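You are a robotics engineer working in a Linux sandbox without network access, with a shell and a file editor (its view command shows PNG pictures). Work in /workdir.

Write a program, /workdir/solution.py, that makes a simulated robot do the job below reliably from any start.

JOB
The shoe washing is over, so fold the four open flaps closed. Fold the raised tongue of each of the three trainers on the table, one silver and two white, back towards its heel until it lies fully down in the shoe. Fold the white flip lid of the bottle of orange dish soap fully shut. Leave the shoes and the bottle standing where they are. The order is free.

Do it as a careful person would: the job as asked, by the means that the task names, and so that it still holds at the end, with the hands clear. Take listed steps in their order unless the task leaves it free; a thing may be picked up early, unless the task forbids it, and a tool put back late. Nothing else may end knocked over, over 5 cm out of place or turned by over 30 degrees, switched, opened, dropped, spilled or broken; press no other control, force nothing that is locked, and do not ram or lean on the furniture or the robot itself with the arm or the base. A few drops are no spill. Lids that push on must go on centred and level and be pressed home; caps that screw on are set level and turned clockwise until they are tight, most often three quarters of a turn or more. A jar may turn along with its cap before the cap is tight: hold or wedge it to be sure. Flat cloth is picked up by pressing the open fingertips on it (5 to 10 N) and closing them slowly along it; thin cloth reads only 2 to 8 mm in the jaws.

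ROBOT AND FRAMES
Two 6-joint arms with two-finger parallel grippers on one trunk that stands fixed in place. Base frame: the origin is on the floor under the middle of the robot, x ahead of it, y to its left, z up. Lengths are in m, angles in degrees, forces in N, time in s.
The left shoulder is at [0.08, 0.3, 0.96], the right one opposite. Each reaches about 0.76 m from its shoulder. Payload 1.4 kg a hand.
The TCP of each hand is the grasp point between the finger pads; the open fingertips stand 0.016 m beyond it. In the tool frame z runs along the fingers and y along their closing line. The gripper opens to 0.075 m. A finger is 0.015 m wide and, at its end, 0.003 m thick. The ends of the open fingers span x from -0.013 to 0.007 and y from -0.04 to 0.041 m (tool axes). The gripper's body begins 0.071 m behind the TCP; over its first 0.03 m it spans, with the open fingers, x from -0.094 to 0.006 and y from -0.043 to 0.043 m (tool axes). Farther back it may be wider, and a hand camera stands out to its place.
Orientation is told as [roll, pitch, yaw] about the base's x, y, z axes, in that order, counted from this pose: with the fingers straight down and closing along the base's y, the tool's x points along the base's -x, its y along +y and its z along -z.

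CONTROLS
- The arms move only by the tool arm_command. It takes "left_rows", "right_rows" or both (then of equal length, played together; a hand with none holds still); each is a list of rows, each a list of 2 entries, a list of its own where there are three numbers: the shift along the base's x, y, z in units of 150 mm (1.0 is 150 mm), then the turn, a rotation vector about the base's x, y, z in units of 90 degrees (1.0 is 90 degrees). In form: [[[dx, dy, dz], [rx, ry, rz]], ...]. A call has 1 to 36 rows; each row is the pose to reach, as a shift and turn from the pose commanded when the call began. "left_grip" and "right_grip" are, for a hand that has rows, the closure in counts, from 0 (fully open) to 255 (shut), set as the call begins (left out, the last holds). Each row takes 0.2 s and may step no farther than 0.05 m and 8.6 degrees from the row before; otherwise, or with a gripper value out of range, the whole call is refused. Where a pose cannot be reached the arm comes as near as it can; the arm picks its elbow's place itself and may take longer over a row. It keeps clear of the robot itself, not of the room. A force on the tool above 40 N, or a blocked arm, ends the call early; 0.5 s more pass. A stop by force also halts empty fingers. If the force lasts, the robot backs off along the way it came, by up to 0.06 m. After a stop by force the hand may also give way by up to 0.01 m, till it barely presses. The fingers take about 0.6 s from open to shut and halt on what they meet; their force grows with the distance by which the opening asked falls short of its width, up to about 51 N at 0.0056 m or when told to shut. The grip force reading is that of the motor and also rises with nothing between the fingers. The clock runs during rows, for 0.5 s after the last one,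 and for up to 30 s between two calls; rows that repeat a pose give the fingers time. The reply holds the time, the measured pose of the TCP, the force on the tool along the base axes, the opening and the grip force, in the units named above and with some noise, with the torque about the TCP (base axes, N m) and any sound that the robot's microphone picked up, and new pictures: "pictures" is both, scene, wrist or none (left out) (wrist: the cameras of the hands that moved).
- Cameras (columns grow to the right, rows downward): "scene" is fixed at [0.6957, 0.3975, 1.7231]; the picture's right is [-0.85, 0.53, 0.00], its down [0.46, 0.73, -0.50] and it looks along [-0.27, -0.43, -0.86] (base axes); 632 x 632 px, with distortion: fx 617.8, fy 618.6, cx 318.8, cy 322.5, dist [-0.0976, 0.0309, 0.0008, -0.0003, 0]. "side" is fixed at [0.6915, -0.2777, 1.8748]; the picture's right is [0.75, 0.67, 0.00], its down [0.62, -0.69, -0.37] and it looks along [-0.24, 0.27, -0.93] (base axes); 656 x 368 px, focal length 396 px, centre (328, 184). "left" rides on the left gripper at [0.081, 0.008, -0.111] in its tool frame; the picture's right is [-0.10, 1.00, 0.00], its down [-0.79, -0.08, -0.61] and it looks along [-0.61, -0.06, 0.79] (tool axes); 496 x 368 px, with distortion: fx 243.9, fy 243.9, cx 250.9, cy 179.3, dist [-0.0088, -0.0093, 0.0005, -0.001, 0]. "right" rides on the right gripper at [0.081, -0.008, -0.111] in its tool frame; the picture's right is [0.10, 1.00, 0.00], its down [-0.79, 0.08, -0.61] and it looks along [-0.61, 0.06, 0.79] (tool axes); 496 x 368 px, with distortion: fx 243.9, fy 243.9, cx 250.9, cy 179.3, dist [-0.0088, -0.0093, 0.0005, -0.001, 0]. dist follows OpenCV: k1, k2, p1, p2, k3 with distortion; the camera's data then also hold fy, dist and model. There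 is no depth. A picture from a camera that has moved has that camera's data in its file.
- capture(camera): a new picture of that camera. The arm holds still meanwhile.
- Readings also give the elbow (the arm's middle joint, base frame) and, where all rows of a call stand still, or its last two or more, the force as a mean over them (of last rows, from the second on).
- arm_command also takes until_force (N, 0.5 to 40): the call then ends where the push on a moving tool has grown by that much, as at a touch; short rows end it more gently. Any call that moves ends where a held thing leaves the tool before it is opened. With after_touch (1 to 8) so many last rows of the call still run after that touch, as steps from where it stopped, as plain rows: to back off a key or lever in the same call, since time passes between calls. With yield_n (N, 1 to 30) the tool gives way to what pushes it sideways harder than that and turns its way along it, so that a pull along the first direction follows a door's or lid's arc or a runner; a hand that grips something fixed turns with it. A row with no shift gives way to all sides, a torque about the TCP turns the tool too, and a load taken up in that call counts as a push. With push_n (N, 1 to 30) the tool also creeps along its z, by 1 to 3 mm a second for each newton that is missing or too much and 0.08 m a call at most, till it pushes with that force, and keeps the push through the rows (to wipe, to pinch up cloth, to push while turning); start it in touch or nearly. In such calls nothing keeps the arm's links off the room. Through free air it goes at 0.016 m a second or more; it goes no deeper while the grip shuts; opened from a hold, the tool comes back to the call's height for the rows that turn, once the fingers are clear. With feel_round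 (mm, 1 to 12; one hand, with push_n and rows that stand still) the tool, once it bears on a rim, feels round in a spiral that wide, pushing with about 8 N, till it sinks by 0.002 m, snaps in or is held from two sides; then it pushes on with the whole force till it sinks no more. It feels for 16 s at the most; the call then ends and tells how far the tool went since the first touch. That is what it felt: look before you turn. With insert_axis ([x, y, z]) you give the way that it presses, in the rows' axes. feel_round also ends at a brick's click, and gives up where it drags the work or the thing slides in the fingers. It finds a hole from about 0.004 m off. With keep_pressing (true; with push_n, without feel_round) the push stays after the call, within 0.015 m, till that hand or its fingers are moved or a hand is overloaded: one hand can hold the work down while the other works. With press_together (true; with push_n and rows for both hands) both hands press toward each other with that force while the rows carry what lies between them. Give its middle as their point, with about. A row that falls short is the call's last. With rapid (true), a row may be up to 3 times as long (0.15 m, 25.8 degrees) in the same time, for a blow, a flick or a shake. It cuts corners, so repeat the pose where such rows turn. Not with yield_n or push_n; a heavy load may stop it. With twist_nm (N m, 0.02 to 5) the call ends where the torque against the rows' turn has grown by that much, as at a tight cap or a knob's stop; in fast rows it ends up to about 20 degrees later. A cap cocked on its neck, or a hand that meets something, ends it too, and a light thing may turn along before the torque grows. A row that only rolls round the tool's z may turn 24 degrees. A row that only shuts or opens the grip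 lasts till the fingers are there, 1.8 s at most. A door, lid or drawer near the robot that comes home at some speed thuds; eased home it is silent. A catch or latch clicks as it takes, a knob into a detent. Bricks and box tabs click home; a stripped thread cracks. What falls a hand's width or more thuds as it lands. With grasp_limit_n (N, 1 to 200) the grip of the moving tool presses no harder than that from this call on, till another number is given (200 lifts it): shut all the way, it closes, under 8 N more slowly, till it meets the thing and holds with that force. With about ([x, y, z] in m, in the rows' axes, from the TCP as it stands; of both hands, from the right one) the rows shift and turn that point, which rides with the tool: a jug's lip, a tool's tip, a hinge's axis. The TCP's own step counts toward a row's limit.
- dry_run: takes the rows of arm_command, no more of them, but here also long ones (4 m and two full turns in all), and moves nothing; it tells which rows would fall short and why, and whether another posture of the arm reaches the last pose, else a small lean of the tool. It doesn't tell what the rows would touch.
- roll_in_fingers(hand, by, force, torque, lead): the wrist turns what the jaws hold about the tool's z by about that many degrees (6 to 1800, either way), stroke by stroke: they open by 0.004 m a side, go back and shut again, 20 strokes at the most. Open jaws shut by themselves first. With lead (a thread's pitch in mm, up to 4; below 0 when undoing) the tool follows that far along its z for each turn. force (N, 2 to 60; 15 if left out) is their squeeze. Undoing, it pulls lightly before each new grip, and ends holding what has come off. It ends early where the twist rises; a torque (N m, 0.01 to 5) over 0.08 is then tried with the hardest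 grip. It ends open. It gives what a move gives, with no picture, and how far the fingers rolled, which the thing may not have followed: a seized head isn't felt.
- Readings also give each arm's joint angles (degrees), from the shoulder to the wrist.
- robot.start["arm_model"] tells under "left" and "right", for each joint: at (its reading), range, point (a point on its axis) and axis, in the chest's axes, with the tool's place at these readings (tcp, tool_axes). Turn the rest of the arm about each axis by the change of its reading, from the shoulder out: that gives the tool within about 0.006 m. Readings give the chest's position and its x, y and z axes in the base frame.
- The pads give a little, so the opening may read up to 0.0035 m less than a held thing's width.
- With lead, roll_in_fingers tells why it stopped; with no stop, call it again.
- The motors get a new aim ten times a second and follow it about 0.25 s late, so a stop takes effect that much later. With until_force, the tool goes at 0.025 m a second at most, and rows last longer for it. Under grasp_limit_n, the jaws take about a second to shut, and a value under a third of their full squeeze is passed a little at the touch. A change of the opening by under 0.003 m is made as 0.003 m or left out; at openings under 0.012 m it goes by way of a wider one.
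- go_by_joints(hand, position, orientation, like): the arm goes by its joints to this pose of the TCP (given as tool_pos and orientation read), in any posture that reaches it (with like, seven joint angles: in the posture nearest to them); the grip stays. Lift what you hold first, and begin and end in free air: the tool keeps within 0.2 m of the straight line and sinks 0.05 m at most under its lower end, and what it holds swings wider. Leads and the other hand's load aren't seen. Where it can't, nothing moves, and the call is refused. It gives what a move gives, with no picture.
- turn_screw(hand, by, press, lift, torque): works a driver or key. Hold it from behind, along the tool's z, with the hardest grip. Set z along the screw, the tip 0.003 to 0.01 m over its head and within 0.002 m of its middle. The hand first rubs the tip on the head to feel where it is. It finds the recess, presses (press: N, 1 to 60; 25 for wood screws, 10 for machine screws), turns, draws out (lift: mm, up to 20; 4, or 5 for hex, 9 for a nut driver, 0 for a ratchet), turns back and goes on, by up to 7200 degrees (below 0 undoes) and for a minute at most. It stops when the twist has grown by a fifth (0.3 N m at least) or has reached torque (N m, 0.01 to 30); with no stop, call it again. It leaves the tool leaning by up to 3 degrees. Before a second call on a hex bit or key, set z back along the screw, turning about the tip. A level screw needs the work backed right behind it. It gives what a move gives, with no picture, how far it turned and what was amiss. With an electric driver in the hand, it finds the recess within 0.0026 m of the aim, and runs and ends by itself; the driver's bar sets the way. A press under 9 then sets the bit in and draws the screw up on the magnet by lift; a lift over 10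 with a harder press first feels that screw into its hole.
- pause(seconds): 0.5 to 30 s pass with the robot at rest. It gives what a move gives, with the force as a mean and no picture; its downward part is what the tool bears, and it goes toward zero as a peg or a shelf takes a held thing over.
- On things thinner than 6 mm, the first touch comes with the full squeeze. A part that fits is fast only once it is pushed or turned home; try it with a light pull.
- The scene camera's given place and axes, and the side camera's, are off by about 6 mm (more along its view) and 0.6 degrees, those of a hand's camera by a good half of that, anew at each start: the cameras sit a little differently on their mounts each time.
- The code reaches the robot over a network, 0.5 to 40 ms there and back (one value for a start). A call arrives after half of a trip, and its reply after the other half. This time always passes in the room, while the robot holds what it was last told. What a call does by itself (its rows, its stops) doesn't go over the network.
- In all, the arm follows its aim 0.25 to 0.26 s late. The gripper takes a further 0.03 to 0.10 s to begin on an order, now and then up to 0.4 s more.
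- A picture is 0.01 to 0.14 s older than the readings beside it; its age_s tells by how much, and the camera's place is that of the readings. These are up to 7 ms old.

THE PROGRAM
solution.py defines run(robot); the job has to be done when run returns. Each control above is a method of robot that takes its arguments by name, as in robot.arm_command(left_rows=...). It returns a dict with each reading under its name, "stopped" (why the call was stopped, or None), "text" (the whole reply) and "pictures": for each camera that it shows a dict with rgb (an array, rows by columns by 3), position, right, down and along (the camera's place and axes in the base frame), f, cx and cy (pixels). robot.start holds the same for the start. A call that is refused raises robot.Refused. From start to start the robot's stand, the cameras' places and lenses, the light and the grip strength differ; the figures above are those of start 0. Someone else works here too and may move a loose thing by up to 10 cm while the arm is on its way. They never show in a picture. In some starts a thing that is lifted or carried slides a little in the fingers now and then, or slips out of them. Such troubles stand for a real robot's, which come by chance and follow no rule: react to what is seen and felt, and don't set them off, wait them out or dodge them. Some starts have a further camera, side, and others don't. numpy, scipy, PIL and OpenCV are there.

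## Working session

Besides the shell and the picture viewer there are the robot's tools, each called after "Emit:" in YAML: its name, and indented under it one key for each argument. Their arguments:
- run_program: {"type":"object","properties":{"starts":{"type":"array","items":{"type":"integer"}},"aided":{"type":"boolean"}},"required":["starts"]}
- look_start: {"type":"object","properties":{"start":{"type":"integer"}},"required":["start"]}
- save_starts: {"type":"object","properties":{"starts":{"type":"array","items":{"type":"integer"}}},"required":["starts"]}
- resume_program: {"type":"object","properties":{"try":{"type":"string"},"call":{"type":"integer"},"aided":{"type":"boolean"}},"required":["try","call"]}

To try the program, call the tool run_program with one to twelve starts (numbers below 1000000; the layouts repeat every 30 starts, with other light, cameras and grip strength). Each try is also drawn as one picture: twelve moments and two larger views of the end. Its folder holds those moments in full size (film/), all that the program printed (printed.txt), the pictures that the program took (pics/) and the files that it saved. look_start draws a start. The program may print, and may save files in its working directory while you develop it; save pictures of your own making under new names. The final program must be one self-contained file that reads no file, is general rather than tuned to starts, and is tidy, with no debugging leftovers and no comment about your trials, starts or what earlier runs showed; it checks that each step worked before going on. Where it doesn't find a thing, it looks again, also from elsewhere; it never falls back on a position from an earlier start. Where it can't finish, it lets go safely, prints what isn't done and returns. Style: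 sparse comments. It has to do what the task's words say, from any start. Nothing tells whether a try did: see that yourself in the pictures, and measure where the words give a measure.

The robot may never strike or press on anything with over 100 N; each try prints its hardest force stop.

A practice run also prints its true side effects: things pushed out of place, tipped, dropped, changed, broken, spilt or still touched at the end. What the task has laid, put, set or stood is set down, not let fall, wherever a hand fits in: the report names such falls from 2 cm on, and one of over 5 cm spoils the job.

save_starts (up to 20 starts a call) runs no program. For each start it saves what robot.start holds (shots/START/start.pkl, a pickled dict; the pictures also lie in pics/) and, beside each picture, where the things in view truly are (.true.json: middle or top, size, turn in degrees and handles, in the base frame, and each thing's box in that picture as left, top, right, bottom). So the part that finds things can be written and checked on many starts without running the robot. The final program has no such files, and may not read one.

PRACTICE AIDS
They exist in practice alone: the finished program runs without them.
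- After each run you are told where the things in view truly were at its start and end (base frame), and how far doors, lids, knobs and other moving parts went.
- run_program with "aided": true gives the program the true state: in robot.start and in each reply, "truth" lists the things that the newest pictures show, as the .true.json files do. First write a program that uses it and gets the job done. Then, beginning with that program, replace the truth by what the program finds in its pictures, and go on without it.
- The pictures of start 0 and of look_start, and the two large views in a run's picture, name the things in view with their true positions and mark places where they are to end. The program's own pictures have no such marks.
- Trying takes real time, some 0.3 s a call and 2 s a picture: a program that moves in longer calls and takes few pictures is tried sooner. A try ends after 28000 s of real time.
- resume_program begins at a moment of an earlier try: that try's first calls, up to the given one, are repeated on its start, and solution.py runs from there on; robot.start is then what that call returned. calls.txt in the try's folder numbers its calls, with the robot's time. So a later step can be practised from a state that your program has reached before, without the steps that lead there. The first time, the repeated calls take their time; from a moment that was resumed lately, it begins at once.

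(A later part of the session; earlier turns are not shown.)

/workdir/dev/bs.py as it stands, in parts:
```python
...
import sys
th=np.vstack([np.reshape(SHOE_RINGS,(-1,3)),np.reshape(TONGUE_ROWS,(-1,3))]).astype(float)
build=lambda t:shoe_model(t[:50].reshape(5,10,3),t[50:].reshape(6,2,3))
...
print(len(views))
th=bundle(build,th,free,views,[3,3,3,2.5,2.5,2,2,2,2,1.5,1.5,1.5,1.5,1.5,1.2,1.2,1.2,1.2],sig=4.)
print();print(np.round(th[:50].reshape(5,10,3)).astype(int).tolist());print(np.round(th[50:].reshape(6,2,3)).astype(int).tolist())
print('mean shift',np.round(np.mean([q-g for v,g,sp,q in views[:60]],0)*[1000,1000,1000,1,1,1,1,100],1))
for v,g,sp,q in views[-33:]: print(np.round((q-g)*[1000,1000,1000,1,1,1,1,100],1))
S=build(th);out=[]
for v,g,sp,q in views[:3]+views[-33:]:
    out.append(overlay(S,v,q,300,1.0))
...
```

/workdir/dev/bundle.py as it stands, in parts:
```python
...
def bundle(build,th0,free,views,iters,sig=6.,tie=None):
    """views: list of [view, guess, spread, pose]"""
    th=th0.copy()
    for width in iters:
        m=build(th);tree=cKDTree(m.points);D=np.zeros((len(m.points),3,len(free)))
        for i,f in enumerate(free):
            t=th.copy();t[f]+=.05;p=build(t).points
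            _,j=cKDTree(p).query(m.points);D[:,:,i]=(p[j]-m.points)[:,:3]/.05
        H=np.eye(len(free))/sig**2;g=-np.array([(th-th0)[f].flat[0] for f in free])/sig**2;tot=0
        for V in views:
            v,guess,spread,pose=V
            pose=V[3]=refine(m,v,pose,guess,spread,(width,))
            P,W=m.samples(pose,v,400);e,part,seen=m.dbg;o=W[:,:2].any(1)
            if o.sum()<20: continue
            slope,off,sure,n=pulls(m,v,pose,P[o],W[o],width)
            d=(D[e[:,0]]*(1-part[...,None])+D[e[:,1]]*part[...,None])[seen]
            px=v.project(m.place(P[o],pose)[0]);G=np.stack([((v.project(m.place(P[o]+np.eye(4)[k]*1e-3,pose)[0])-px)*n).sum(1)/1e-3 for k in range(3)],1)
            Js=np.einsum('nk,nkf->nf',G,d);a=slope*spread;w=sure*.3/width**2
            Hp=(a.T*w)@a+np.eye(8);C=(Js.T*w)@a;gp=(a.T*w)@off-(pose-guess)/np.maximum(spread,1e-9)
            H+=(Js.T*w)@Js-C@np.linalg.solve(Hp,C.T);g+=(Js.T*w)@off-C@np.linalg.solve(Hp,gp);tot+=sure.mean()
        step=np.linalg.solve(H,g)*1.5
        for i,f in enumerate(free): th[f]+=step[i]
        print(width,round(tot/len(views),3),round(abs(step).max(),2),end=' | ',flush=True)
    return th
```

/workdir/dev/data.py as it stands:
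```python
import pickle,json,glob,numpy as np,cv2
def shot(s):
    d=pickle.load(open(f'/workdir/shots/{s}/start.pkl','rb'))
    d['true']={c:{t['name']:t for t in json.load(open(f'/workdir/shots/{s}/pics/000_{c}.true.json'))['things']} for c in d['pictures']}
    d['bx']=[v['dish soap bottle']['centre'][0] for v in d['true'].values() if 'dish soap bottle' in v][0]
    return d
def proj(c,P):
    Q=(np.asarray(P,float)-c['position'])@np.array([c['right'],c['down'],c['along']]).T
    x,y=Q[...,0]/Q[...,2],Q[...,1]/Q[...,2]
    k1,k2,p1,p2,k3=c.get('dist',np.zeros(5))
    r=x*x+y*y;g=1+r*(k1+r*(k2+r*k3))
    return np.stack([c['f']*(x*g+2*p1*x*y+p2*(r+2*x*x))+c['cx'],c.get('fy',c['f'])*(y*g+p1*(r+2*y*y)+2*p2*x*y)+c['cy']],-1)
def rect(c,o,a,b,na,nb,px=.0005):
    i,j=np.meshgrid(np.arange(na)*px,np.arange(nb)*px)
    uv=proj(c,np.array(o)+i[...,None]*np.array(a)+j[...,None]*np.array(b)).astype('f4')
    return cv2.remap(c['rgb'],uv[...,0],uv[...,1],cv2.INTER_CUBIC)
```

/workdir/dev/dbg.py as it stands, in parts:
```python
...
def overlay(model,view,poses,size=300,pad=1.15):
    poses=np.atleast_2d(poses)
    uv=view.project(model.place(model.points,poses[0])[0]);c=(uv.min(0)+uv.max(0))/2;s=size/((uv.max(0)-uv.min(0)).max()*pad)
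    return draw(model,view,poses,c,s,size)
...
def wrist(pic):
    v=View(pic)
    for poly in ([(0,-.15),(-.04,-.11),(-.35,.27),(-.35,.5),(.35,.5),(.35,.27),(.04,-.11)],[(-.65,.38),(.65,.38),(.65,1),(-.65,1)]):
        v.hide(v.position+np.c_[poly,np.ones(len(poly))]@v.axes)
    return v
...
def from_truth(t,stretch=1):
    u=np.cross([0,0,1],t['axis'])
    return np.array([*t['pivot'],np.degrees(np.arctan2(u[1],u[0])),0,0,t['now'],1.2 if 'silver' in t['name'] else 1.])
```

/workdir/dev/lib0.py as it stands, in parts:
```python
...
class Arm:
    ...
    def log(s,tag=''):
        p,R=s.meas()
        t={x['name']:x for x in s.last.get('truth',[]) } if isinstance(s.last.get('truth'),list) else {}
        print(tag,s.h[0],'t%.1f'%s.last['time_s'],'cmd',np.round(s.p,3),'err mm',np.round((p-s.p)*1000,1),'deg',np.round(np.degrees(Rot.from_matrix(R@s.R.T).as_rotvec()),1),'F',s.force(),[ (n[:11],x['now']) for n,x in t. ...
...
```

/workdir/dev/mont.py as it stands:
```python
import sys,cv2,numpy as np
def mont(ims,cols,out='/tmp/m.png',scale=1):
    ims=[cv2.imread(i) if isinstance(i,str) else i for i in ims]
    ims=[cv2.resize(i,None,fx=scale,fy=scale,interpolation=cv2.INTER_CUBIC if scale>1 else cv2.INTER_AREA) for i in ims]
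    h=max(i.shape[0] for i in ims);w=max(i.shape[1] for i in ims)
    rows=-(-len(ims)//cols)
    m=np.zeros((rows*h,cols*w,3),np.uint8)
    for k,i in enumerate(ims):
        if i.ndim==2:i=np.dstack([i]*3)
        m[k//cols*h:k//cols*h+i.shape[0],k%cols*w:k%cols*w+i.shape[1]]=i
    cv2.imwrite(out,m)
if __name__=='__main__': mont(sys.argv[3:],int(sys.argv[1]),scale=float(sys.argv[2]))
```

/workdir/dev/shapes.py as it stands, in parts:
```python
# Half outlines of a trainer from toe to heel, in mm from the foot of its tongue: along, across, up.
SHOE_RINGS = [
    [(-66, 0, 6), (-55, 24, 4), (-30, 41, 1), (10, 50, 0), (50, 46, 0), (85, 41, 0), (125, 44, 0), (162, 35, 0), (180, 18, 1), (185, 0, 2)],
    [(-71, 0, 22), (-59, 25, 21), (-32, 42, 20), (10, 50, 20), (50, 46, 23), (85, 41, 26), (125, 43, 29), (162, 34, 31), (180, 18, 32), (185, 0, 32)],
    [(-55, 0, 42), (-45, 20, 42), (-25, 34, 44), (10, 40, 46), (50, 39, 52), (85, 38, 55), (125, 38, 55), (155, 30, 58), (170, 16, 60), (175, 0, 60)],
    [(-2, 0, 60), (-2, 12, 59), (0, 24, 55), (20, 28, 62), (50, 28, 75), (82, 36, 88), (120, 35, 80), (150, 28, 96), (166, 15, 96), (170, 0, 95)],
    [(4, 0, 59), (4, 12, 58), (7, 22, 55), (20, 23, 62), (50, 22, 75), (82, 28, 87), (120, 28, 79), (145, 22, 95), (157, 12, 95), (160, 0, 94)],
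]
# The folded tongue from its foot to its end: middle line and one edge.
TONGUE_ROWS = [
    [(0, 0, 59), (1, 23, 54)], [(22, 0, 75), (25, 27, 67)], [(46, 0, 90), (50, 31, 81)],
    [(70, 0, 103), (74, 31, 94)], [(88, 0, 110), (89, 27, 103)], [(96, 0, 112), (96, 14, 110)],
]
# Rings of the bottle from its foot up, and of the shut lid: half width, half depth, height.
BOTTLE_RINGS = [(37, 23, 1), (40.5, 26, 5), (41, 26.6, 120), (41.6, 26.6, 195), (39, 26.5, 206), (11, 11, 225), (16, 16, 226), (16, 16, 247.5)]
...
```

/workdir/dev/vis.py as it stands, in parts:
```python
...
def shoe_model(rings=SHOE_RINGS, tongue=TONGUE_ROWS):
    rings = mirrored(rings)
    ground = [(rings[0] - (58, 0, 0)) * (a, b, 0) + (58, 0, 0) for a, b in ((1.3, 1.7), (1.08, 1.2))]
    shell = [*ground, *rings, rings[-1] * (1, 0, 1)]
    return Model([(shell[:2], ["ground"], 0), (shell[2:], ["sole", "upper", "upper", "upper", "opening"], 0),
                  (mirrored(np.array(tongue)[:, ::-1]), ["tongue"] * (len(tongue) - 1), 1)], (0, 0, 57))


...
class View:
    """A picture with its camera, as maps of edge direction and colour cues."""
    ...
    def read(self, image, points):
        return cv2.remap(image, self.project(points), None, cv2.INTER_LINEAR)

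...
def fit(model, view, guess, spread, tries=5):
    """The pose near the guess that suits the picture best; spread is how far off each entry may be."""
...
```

View /tmp/m.png

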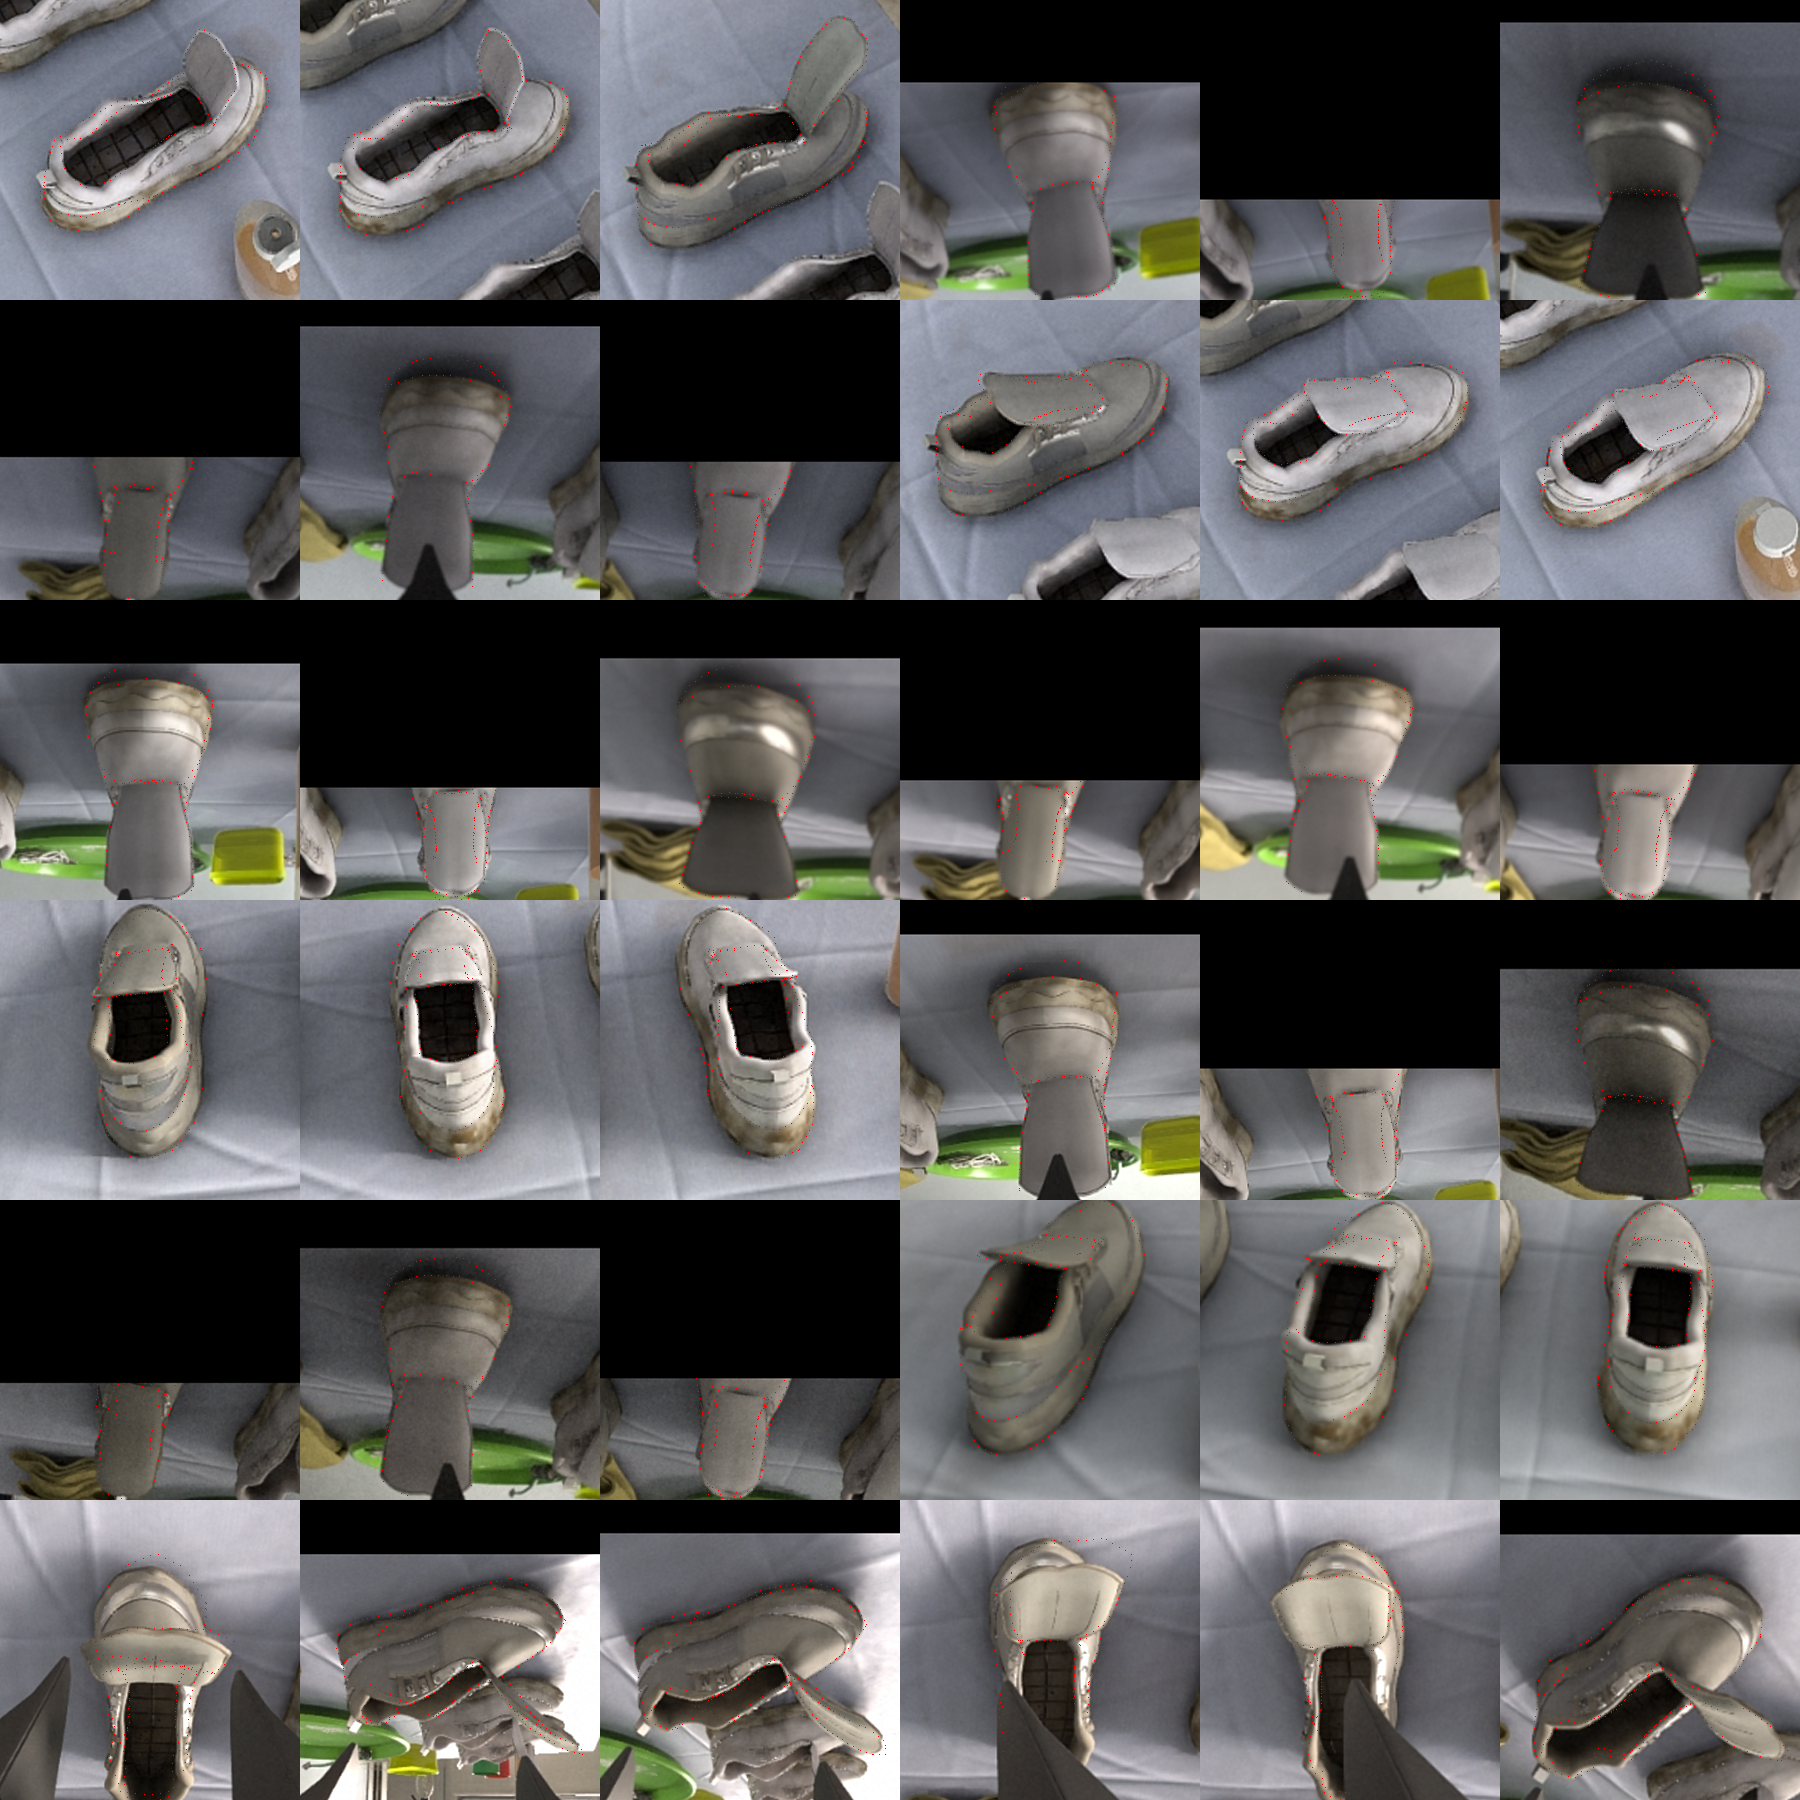

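```bash
cd /workdir/dev; python3 - <<'E'
s=open('bundle.py').read()
s=s.replace("        step=np.linalg.solve(H,g)*1.5\n","""        if tie is not None:
            B=np.zeros((len(free),)+th.shape)
            for i,f in enumerate(free): B[i][f]=1
            A=np.array([tie(b) for b in B]).T;H+=A.T@A;g-=A.T@tie(th-th0)
        step=np.linalg.solve(H,g)*1.2
""")
open('bundle.py','w').write(s)
s=open('bs.py').read()
s=s.replace("th=np.vstack([np.reshape(SHOE_RINGS","""SHOE_RINGS=[
 [(-66,0,14),(-57,24,11),(-32,43,5),(10,51,0),(50,46,0),(85,43,0),(125,47,0),(160,39,0),(182,20,1),(188,0,2)],
 [(-73,0,26),(-62,24,24),(-32,44,21),(10,51,19),(50,47,21),(85,42,24),(125,43,28),(158,35,32),(178,18,33),(184,0,33)],
 [(-57,0,45),(-46,20,44),(-22,35,45),(10,39,46),(50,39,51),(85,38,55),(125,40,55),(155,32,59),(170,17,60),(175,0,60)],
 [(-3,0,57),(-3,12,57),(-1,24,55),(20,27,60),(50,29,73),(76,34,88),(118,37,76),(148,28,95),(162,15,96),(166,0,95)],
 [(3,0,56),(3,12,56),(5,22,54),(20,23,60),(50,23,73),(76,27,87),(118,27,75),(143,23,94),(152,11,95),(155,0,94)]]
TONGUE_ROWS=[[(0,0,58),(0,24,55)],[(22,0,77),(25,29,69)],[(45,0,92),(49,33,84)],[(68,0,106),(72,34,98)],[(82,0,113),(82,32,106)],[(89,0,116),(88,16,114)]]
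th=np.vstack([np.reshape(SHOE_RINGS""")
s=s.replace("sig=4.)","sig=2.,tie=lambda d:np.r_[np.diff(d[:50].reshape(5,10,3),1,1).ravel()/.6,np.diff(d[:50].reshape(5,10,3),1,0).ravel()/1.,np.diff(d[50:].reshape(6,2,3),1,0).ravel()/.4,np.diff(d[50:].reshape(6,2,3)[...,::2],1,1).ravel()/.4])")
s=s.replace("[3,3,3,2.5,2.5,2,2,2,2,1.5,1.5,1.5,1.5,1.5,1.2,1.2,1.2,1.2]","[2.5,2.5,2,2,2,1.5,1.5,1.5,1.5,1.2,1.2,1.2]")
s=s.replace("for v,g,sp,q in views[-33:]: print(np.round((q-g)*[1000,1000,1000,1,1,1,1,100],1))","")
s=s.replace("views[:3]+views[-33:]","views[-33:-15]+views[-6:]")
open('bs.py','w').write(s)
E
time python3 bs.py
```

```text
74
107
2.5 0.717 1.43 | 2.5 0.721 0.42 | 2 0.687 0.56 | 2 0.688 0.29 | 2 0.689 0.19 | 1.5 0.64 0.59 | 1.5 0.642 0.24 | 1.5 0.643 0.13 | 1.5 0.643 0.12 | 1.2 0.602 0.34 | 1.2 0.603 0.14 | 1.2 0.603 0.07 | 
[[[-66, 0, 13], [-57, 24, 10], [-32, 44, 4], [10, 52, 0], [50, 46, 0], [85, 44, 0], [125, 48, 0], [161, 40, 0], [184, 21, 1], [191, 0, 1]], [[-74, 0, 25], [-62, 25, 23], [-32, 45, 19], [10, 53, 17], [50, 50, 19], [85, 44, 23], [125, 44, 28], [157, 34, 33], [177, 17, 34], [184, 0, 34]], [[-57, 0, 45], [-46, 20, 43], [-22, 35, 44], [10, 39, 46], [50, 39, 51], [85, 39, 55], [125, 41, 55], [155, 33, 59], [169, 17, 60], [174, 0, 60]], [[-2, 0, 57], [-2, 12, 57], [0, 23, 56], [20, 26, 62], [50, 28, 75], [76, 34, 89], [118, 38, 76], [147, 29, 94], [160, 15, 96], [163, 0, 95]], [[4, 0, 56], [4, 11, 56], [6, 21, 55], [20, 21, 62], [50, 21, 75], [76, 25, 88], [118, 26, 75], [142, 24, 93], [150, 11, 95], [152, 0, 94]]]
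[[[0, 0, 54], [0, 25, 52]], [[22, 0, 74], [25, 30, 66]], [[45, 0, 90], [49, 34, 82]], [[68, 0, 105], [72, 35, 97]], [[82, 0, 113], [82, 34, 106]], [[88, 0, 116], [87, 18, 114]]]
mean shift [-0.7 -1.7  0.   0.2 -0.1 -0.2  0.   0.1]
real	1m11.865s
user	1m45.666s
sys	0m1.395s
```

View /tmp/m.png

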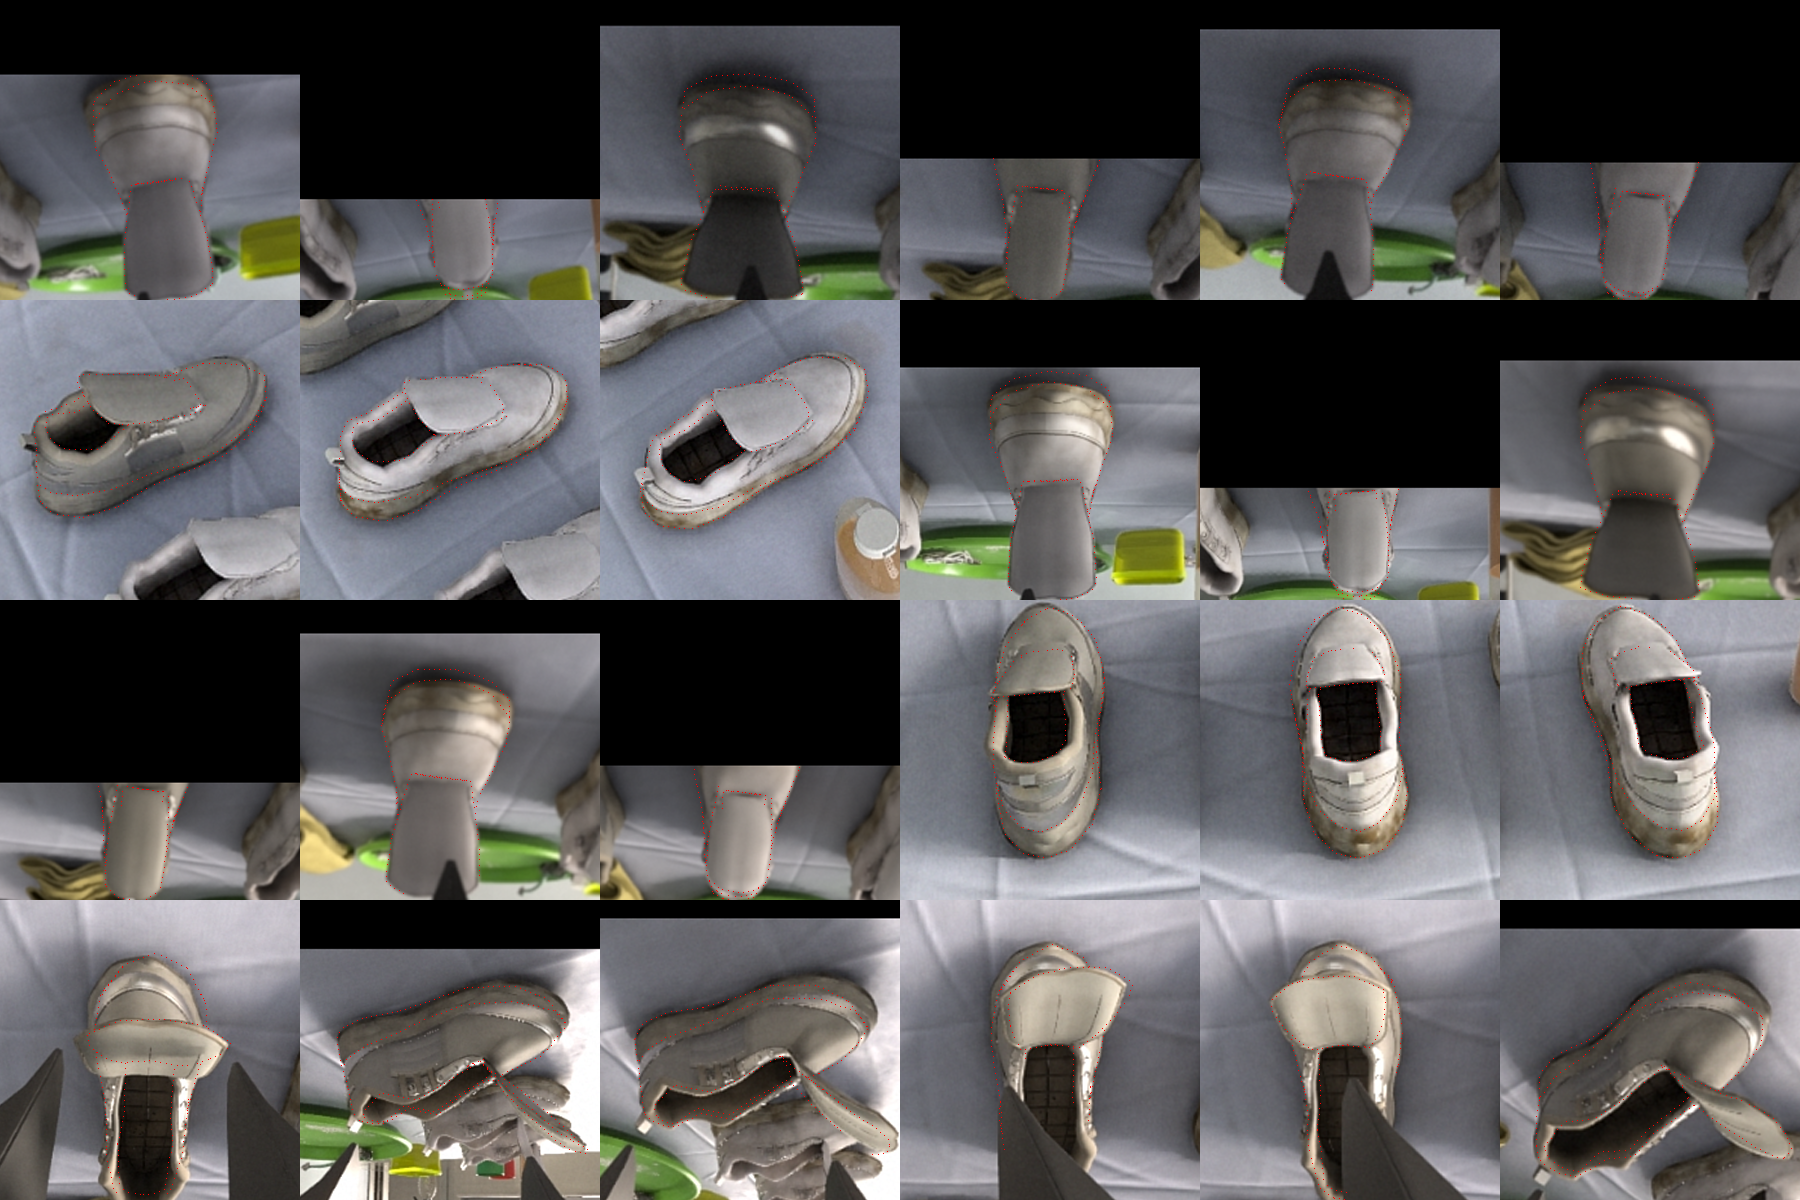

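```bash
cd /workdir/dev; python3 - <<'E'
s=open('shapes.py').read()
a=s.index('SHOE_RINGS');b=s.index('# Rings of the bottle')
s=s[:a]+'''SHOE_RINGS = [
    [(-66, 0, 13), (-57, 24, 10), (-32, 44, 4), (10, 52, 0), (50, 46, 0), (85, 44, 0), (125, 48, 0), (161, 40, 0), (184, 21, 1), (191, 0, 1)],
    [(-74, 0, 25), (-62, 25, 23), (-32, 45, 19), (10, 53, 17), (50, 50, 19), (85, 44, 23), (125, 44, 28), (157, 34, 33), (177, 17, 34), (184, 0, 34)],
    [(-57, 0, 45), (-46, 20, 43), (-22, 35, 44), (10, 39, 46), (50, 39, 51), (85, 39, 55), (125, 41, 55), (155, 33, 59), (169, 17, 60), (174, 0, 60)],
    [(-2, 0, 57), (-2, 12, 57), (0, 23, 56), (20, 26, 62), (50, 28, 75), (76, 34, 89), (118, 38, 76), (147, 29, 94), (160, 15, 96), (163, 0, 95)],
    [(4, 0, 56), (4, 11, 56), (6, 21, 55), (20, 21, 62), (50, 21, 75), (76, 25, 88), (118, 26, 75), (142, 24, 93), (150, 11, 95), (152, 0, 94)],
]
# The folded tongue from its foot to its end: middle line and one edge.
TONGUE_ROWS = [
    [(0, 0, 56), (0, 25, 53)], [(22, 0, 74), (25, 30, 66)], [(45, 0, 90), (49, 34, 82)],
    [(68, 0, 105), (72, 35, 97)], [(82, 0, 113), (82, 34, 106)], [(88, 0, 116), (87, 18, 114)],
]
'''+s[b:]
open('shapes.py','w').write(s)
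E
python3 - <<'E'
from dbg import *
S=shoe_model();out=[]
L=pickle.load(open('/workdir/runs/010_start10/log.pkl','rb'))
l=[l for l in L if l['tag']=='silver side'][0]
v=View(l['pics']['right']);p=from_truth(l['truth']['silver trainer tongue'])
q,sc=fit(S,v,p,[.015,.015,.02,4,3,3,.1,.05],tries=10);print(q-p,sc)
out.append(overlay(S,v,q,800,1.0)[::-1,::-1].copy())
L=pickle.load(open('/workdir/runs/009_start4/log.pkl','rb'))
l=[l for l in L if l['tag']=='white left trainer tongue pre'][0]
v=wrist(l['pics']['right']);p=from_truth(l['truth']['white left trainer tongue'])
q,sc=fit(S,v,p,[.015,.015,.02,4,3,3,.1,.05],tries=10);print(q-p,sc)
out.append(overlay(S,v,q,800,1.0)[::-1,::-1].copy())
mont(out,2)
E
```

```text
[ 1.90780734e-03 -4.09543558e-03  7.08469092e-03  1.15275267e+00
 -3.01028564e+00 -2.63358431e+00  3.13306436e-03 -1.14278345e-02] 0.2972163596092148
[-1.78086752e-03 -4.07476268e-03 -7.20772416e-03 -2.02149499e+00
  2.51185727e+00  6.08512671e-02  2.80991409e-04 -4.14115514e-03] 0.5775192100987359
```

View /tmp/m.png

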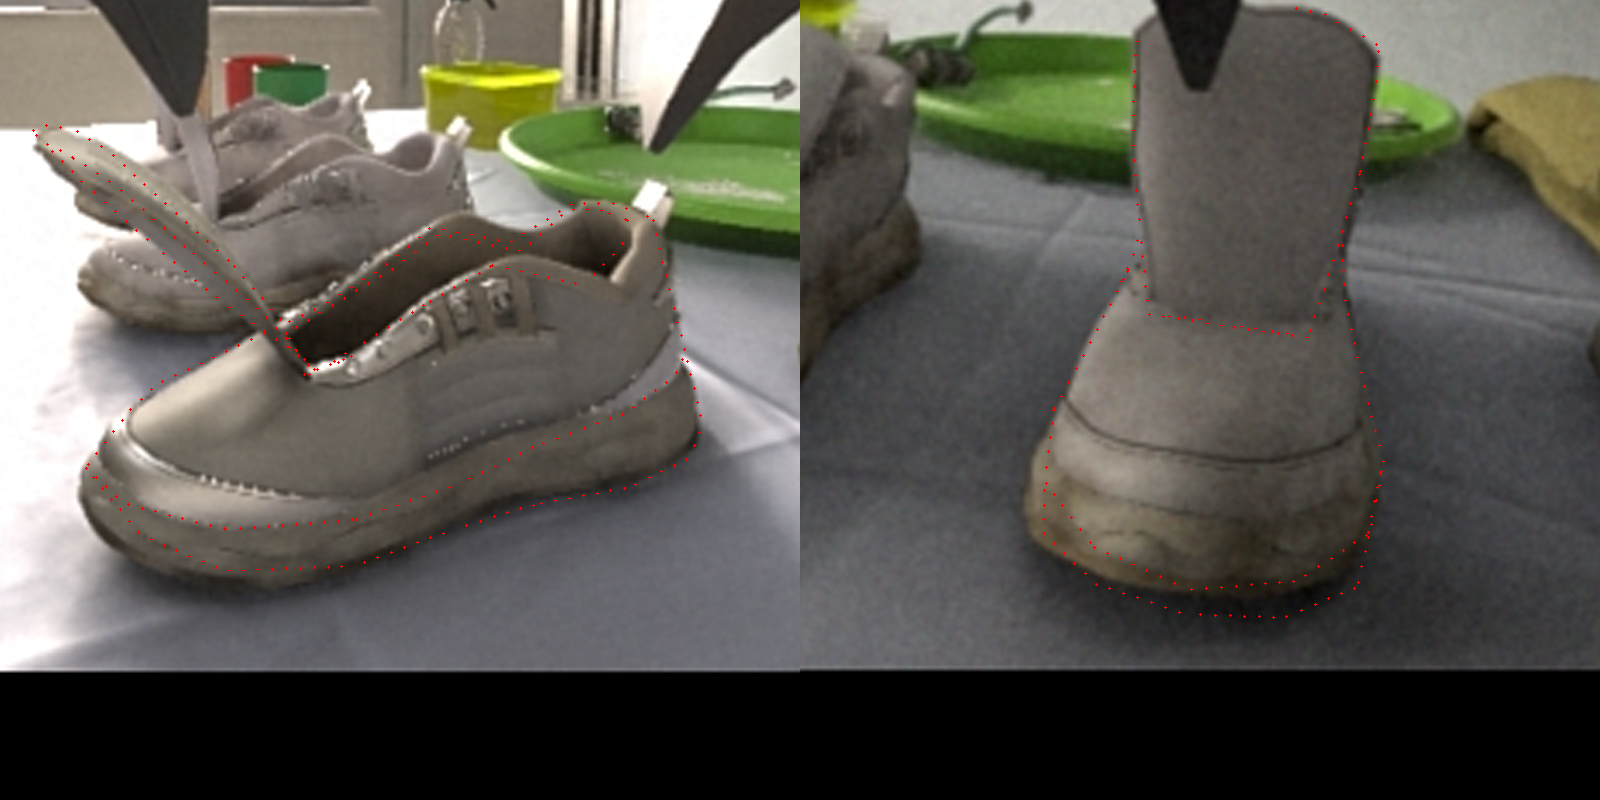

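```bash
cd /workdir/dev; python3 - <<'E'
s=open('bs.py').read()
s=s.replace("[(-66,0,14),(-57,24,11),(-32,43,5),(10,51,0)","[(-68,0,14),(-62,24,11),(-37,44,5),(10,52,0)")
s=s.replace("[(-73,0,26),(-62,24,24),(-32,44,21),(10,51,19)","[(-70,0,35),(-62,23,33),(-35,43,27),(10,51,21)")
s=s.replace("[(-57,0,45),(-46,20,44),(-22,35,45)","[(-57,0,46),(-48,20,45),(-24,35,45)")
s=s.replace("views[-33:-15]+views[-6:]","views[-33:-27]+views[-15:-9]")
open('bs.py','w').write(s)
E
time python3 bs.py
```

```text
73
106
2.5 0.714 1.36 | 2.5 0.718 0.37 | 2 0.684 0.45 | 2 0.685 0.25 | 2 0.685 0.22 | 1.5 0.636 0.57 | 1.5 0.638 0.26 | 1.5 0.639 0.16 | 1.5 0.639 0.13 | 1.2 0.599 0.33 | 1.2 0.599 0.13 | 1.2 0.6 0.07 | 
[[[-68, 0, 14], [-62, 24, 11], [-37, 45, 5], [10, 52, 0], [50, 46, 0], [85, 43, 0], [125, 48, 0], [161, 40, 0], [184, 21, 1], [191, 0, 1]], [[-70, 0, 35], [-62, 23, 33], [-35, 44, 26], [10, 53, 19], [50, 49, 19], [85, 44, 23], [125, 44, 28], [157, 34, 33], [177, 17, 34], [184, 0, 34]], [[-57, 0, 46], [-48, 20, 45], [-24, 35, 45], [10, 39, 46], [50, 39, 51], [85, 39, 55], [125, 41, 55], [155, 32, 59], [169, 17, 60], [174, 0, 60]], [[-2, 0, 57], [-2, 12, 57], [-1, 23, 56], [20, 26, 61], [50, 28, 75], [76, 34, 89], [118, 38, 75], [147, 29, 94], [160, 15, 96], [163, 0, 95]], [[4, 0, 56], [4, 11, 56], [5, 21, 55], [20, 21, 61], [50, 21, 75], [76, 25, 88], [118, 26, 74], [142, 24, 93], [150, 11, 95], [152, 0, 94]]]
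[[[0, 0, 55], [0, 25, 52]], [[22, 0, 74], [25, 30, 66]], [[45, 0, 90], [49, 35, 82]], [[68, 0, 105], [72, 35, 97]], [[82, 0, 113], [81, 34, 106]], [[88, 0, 116], [87, 18, 115]]]
mean shift [-0.7 -1.9 -0.1  0.2 -0.1 -0.2  0.   0. ]
real	1m11.415s
user	1m45.625s
sys	0m1.306s
```

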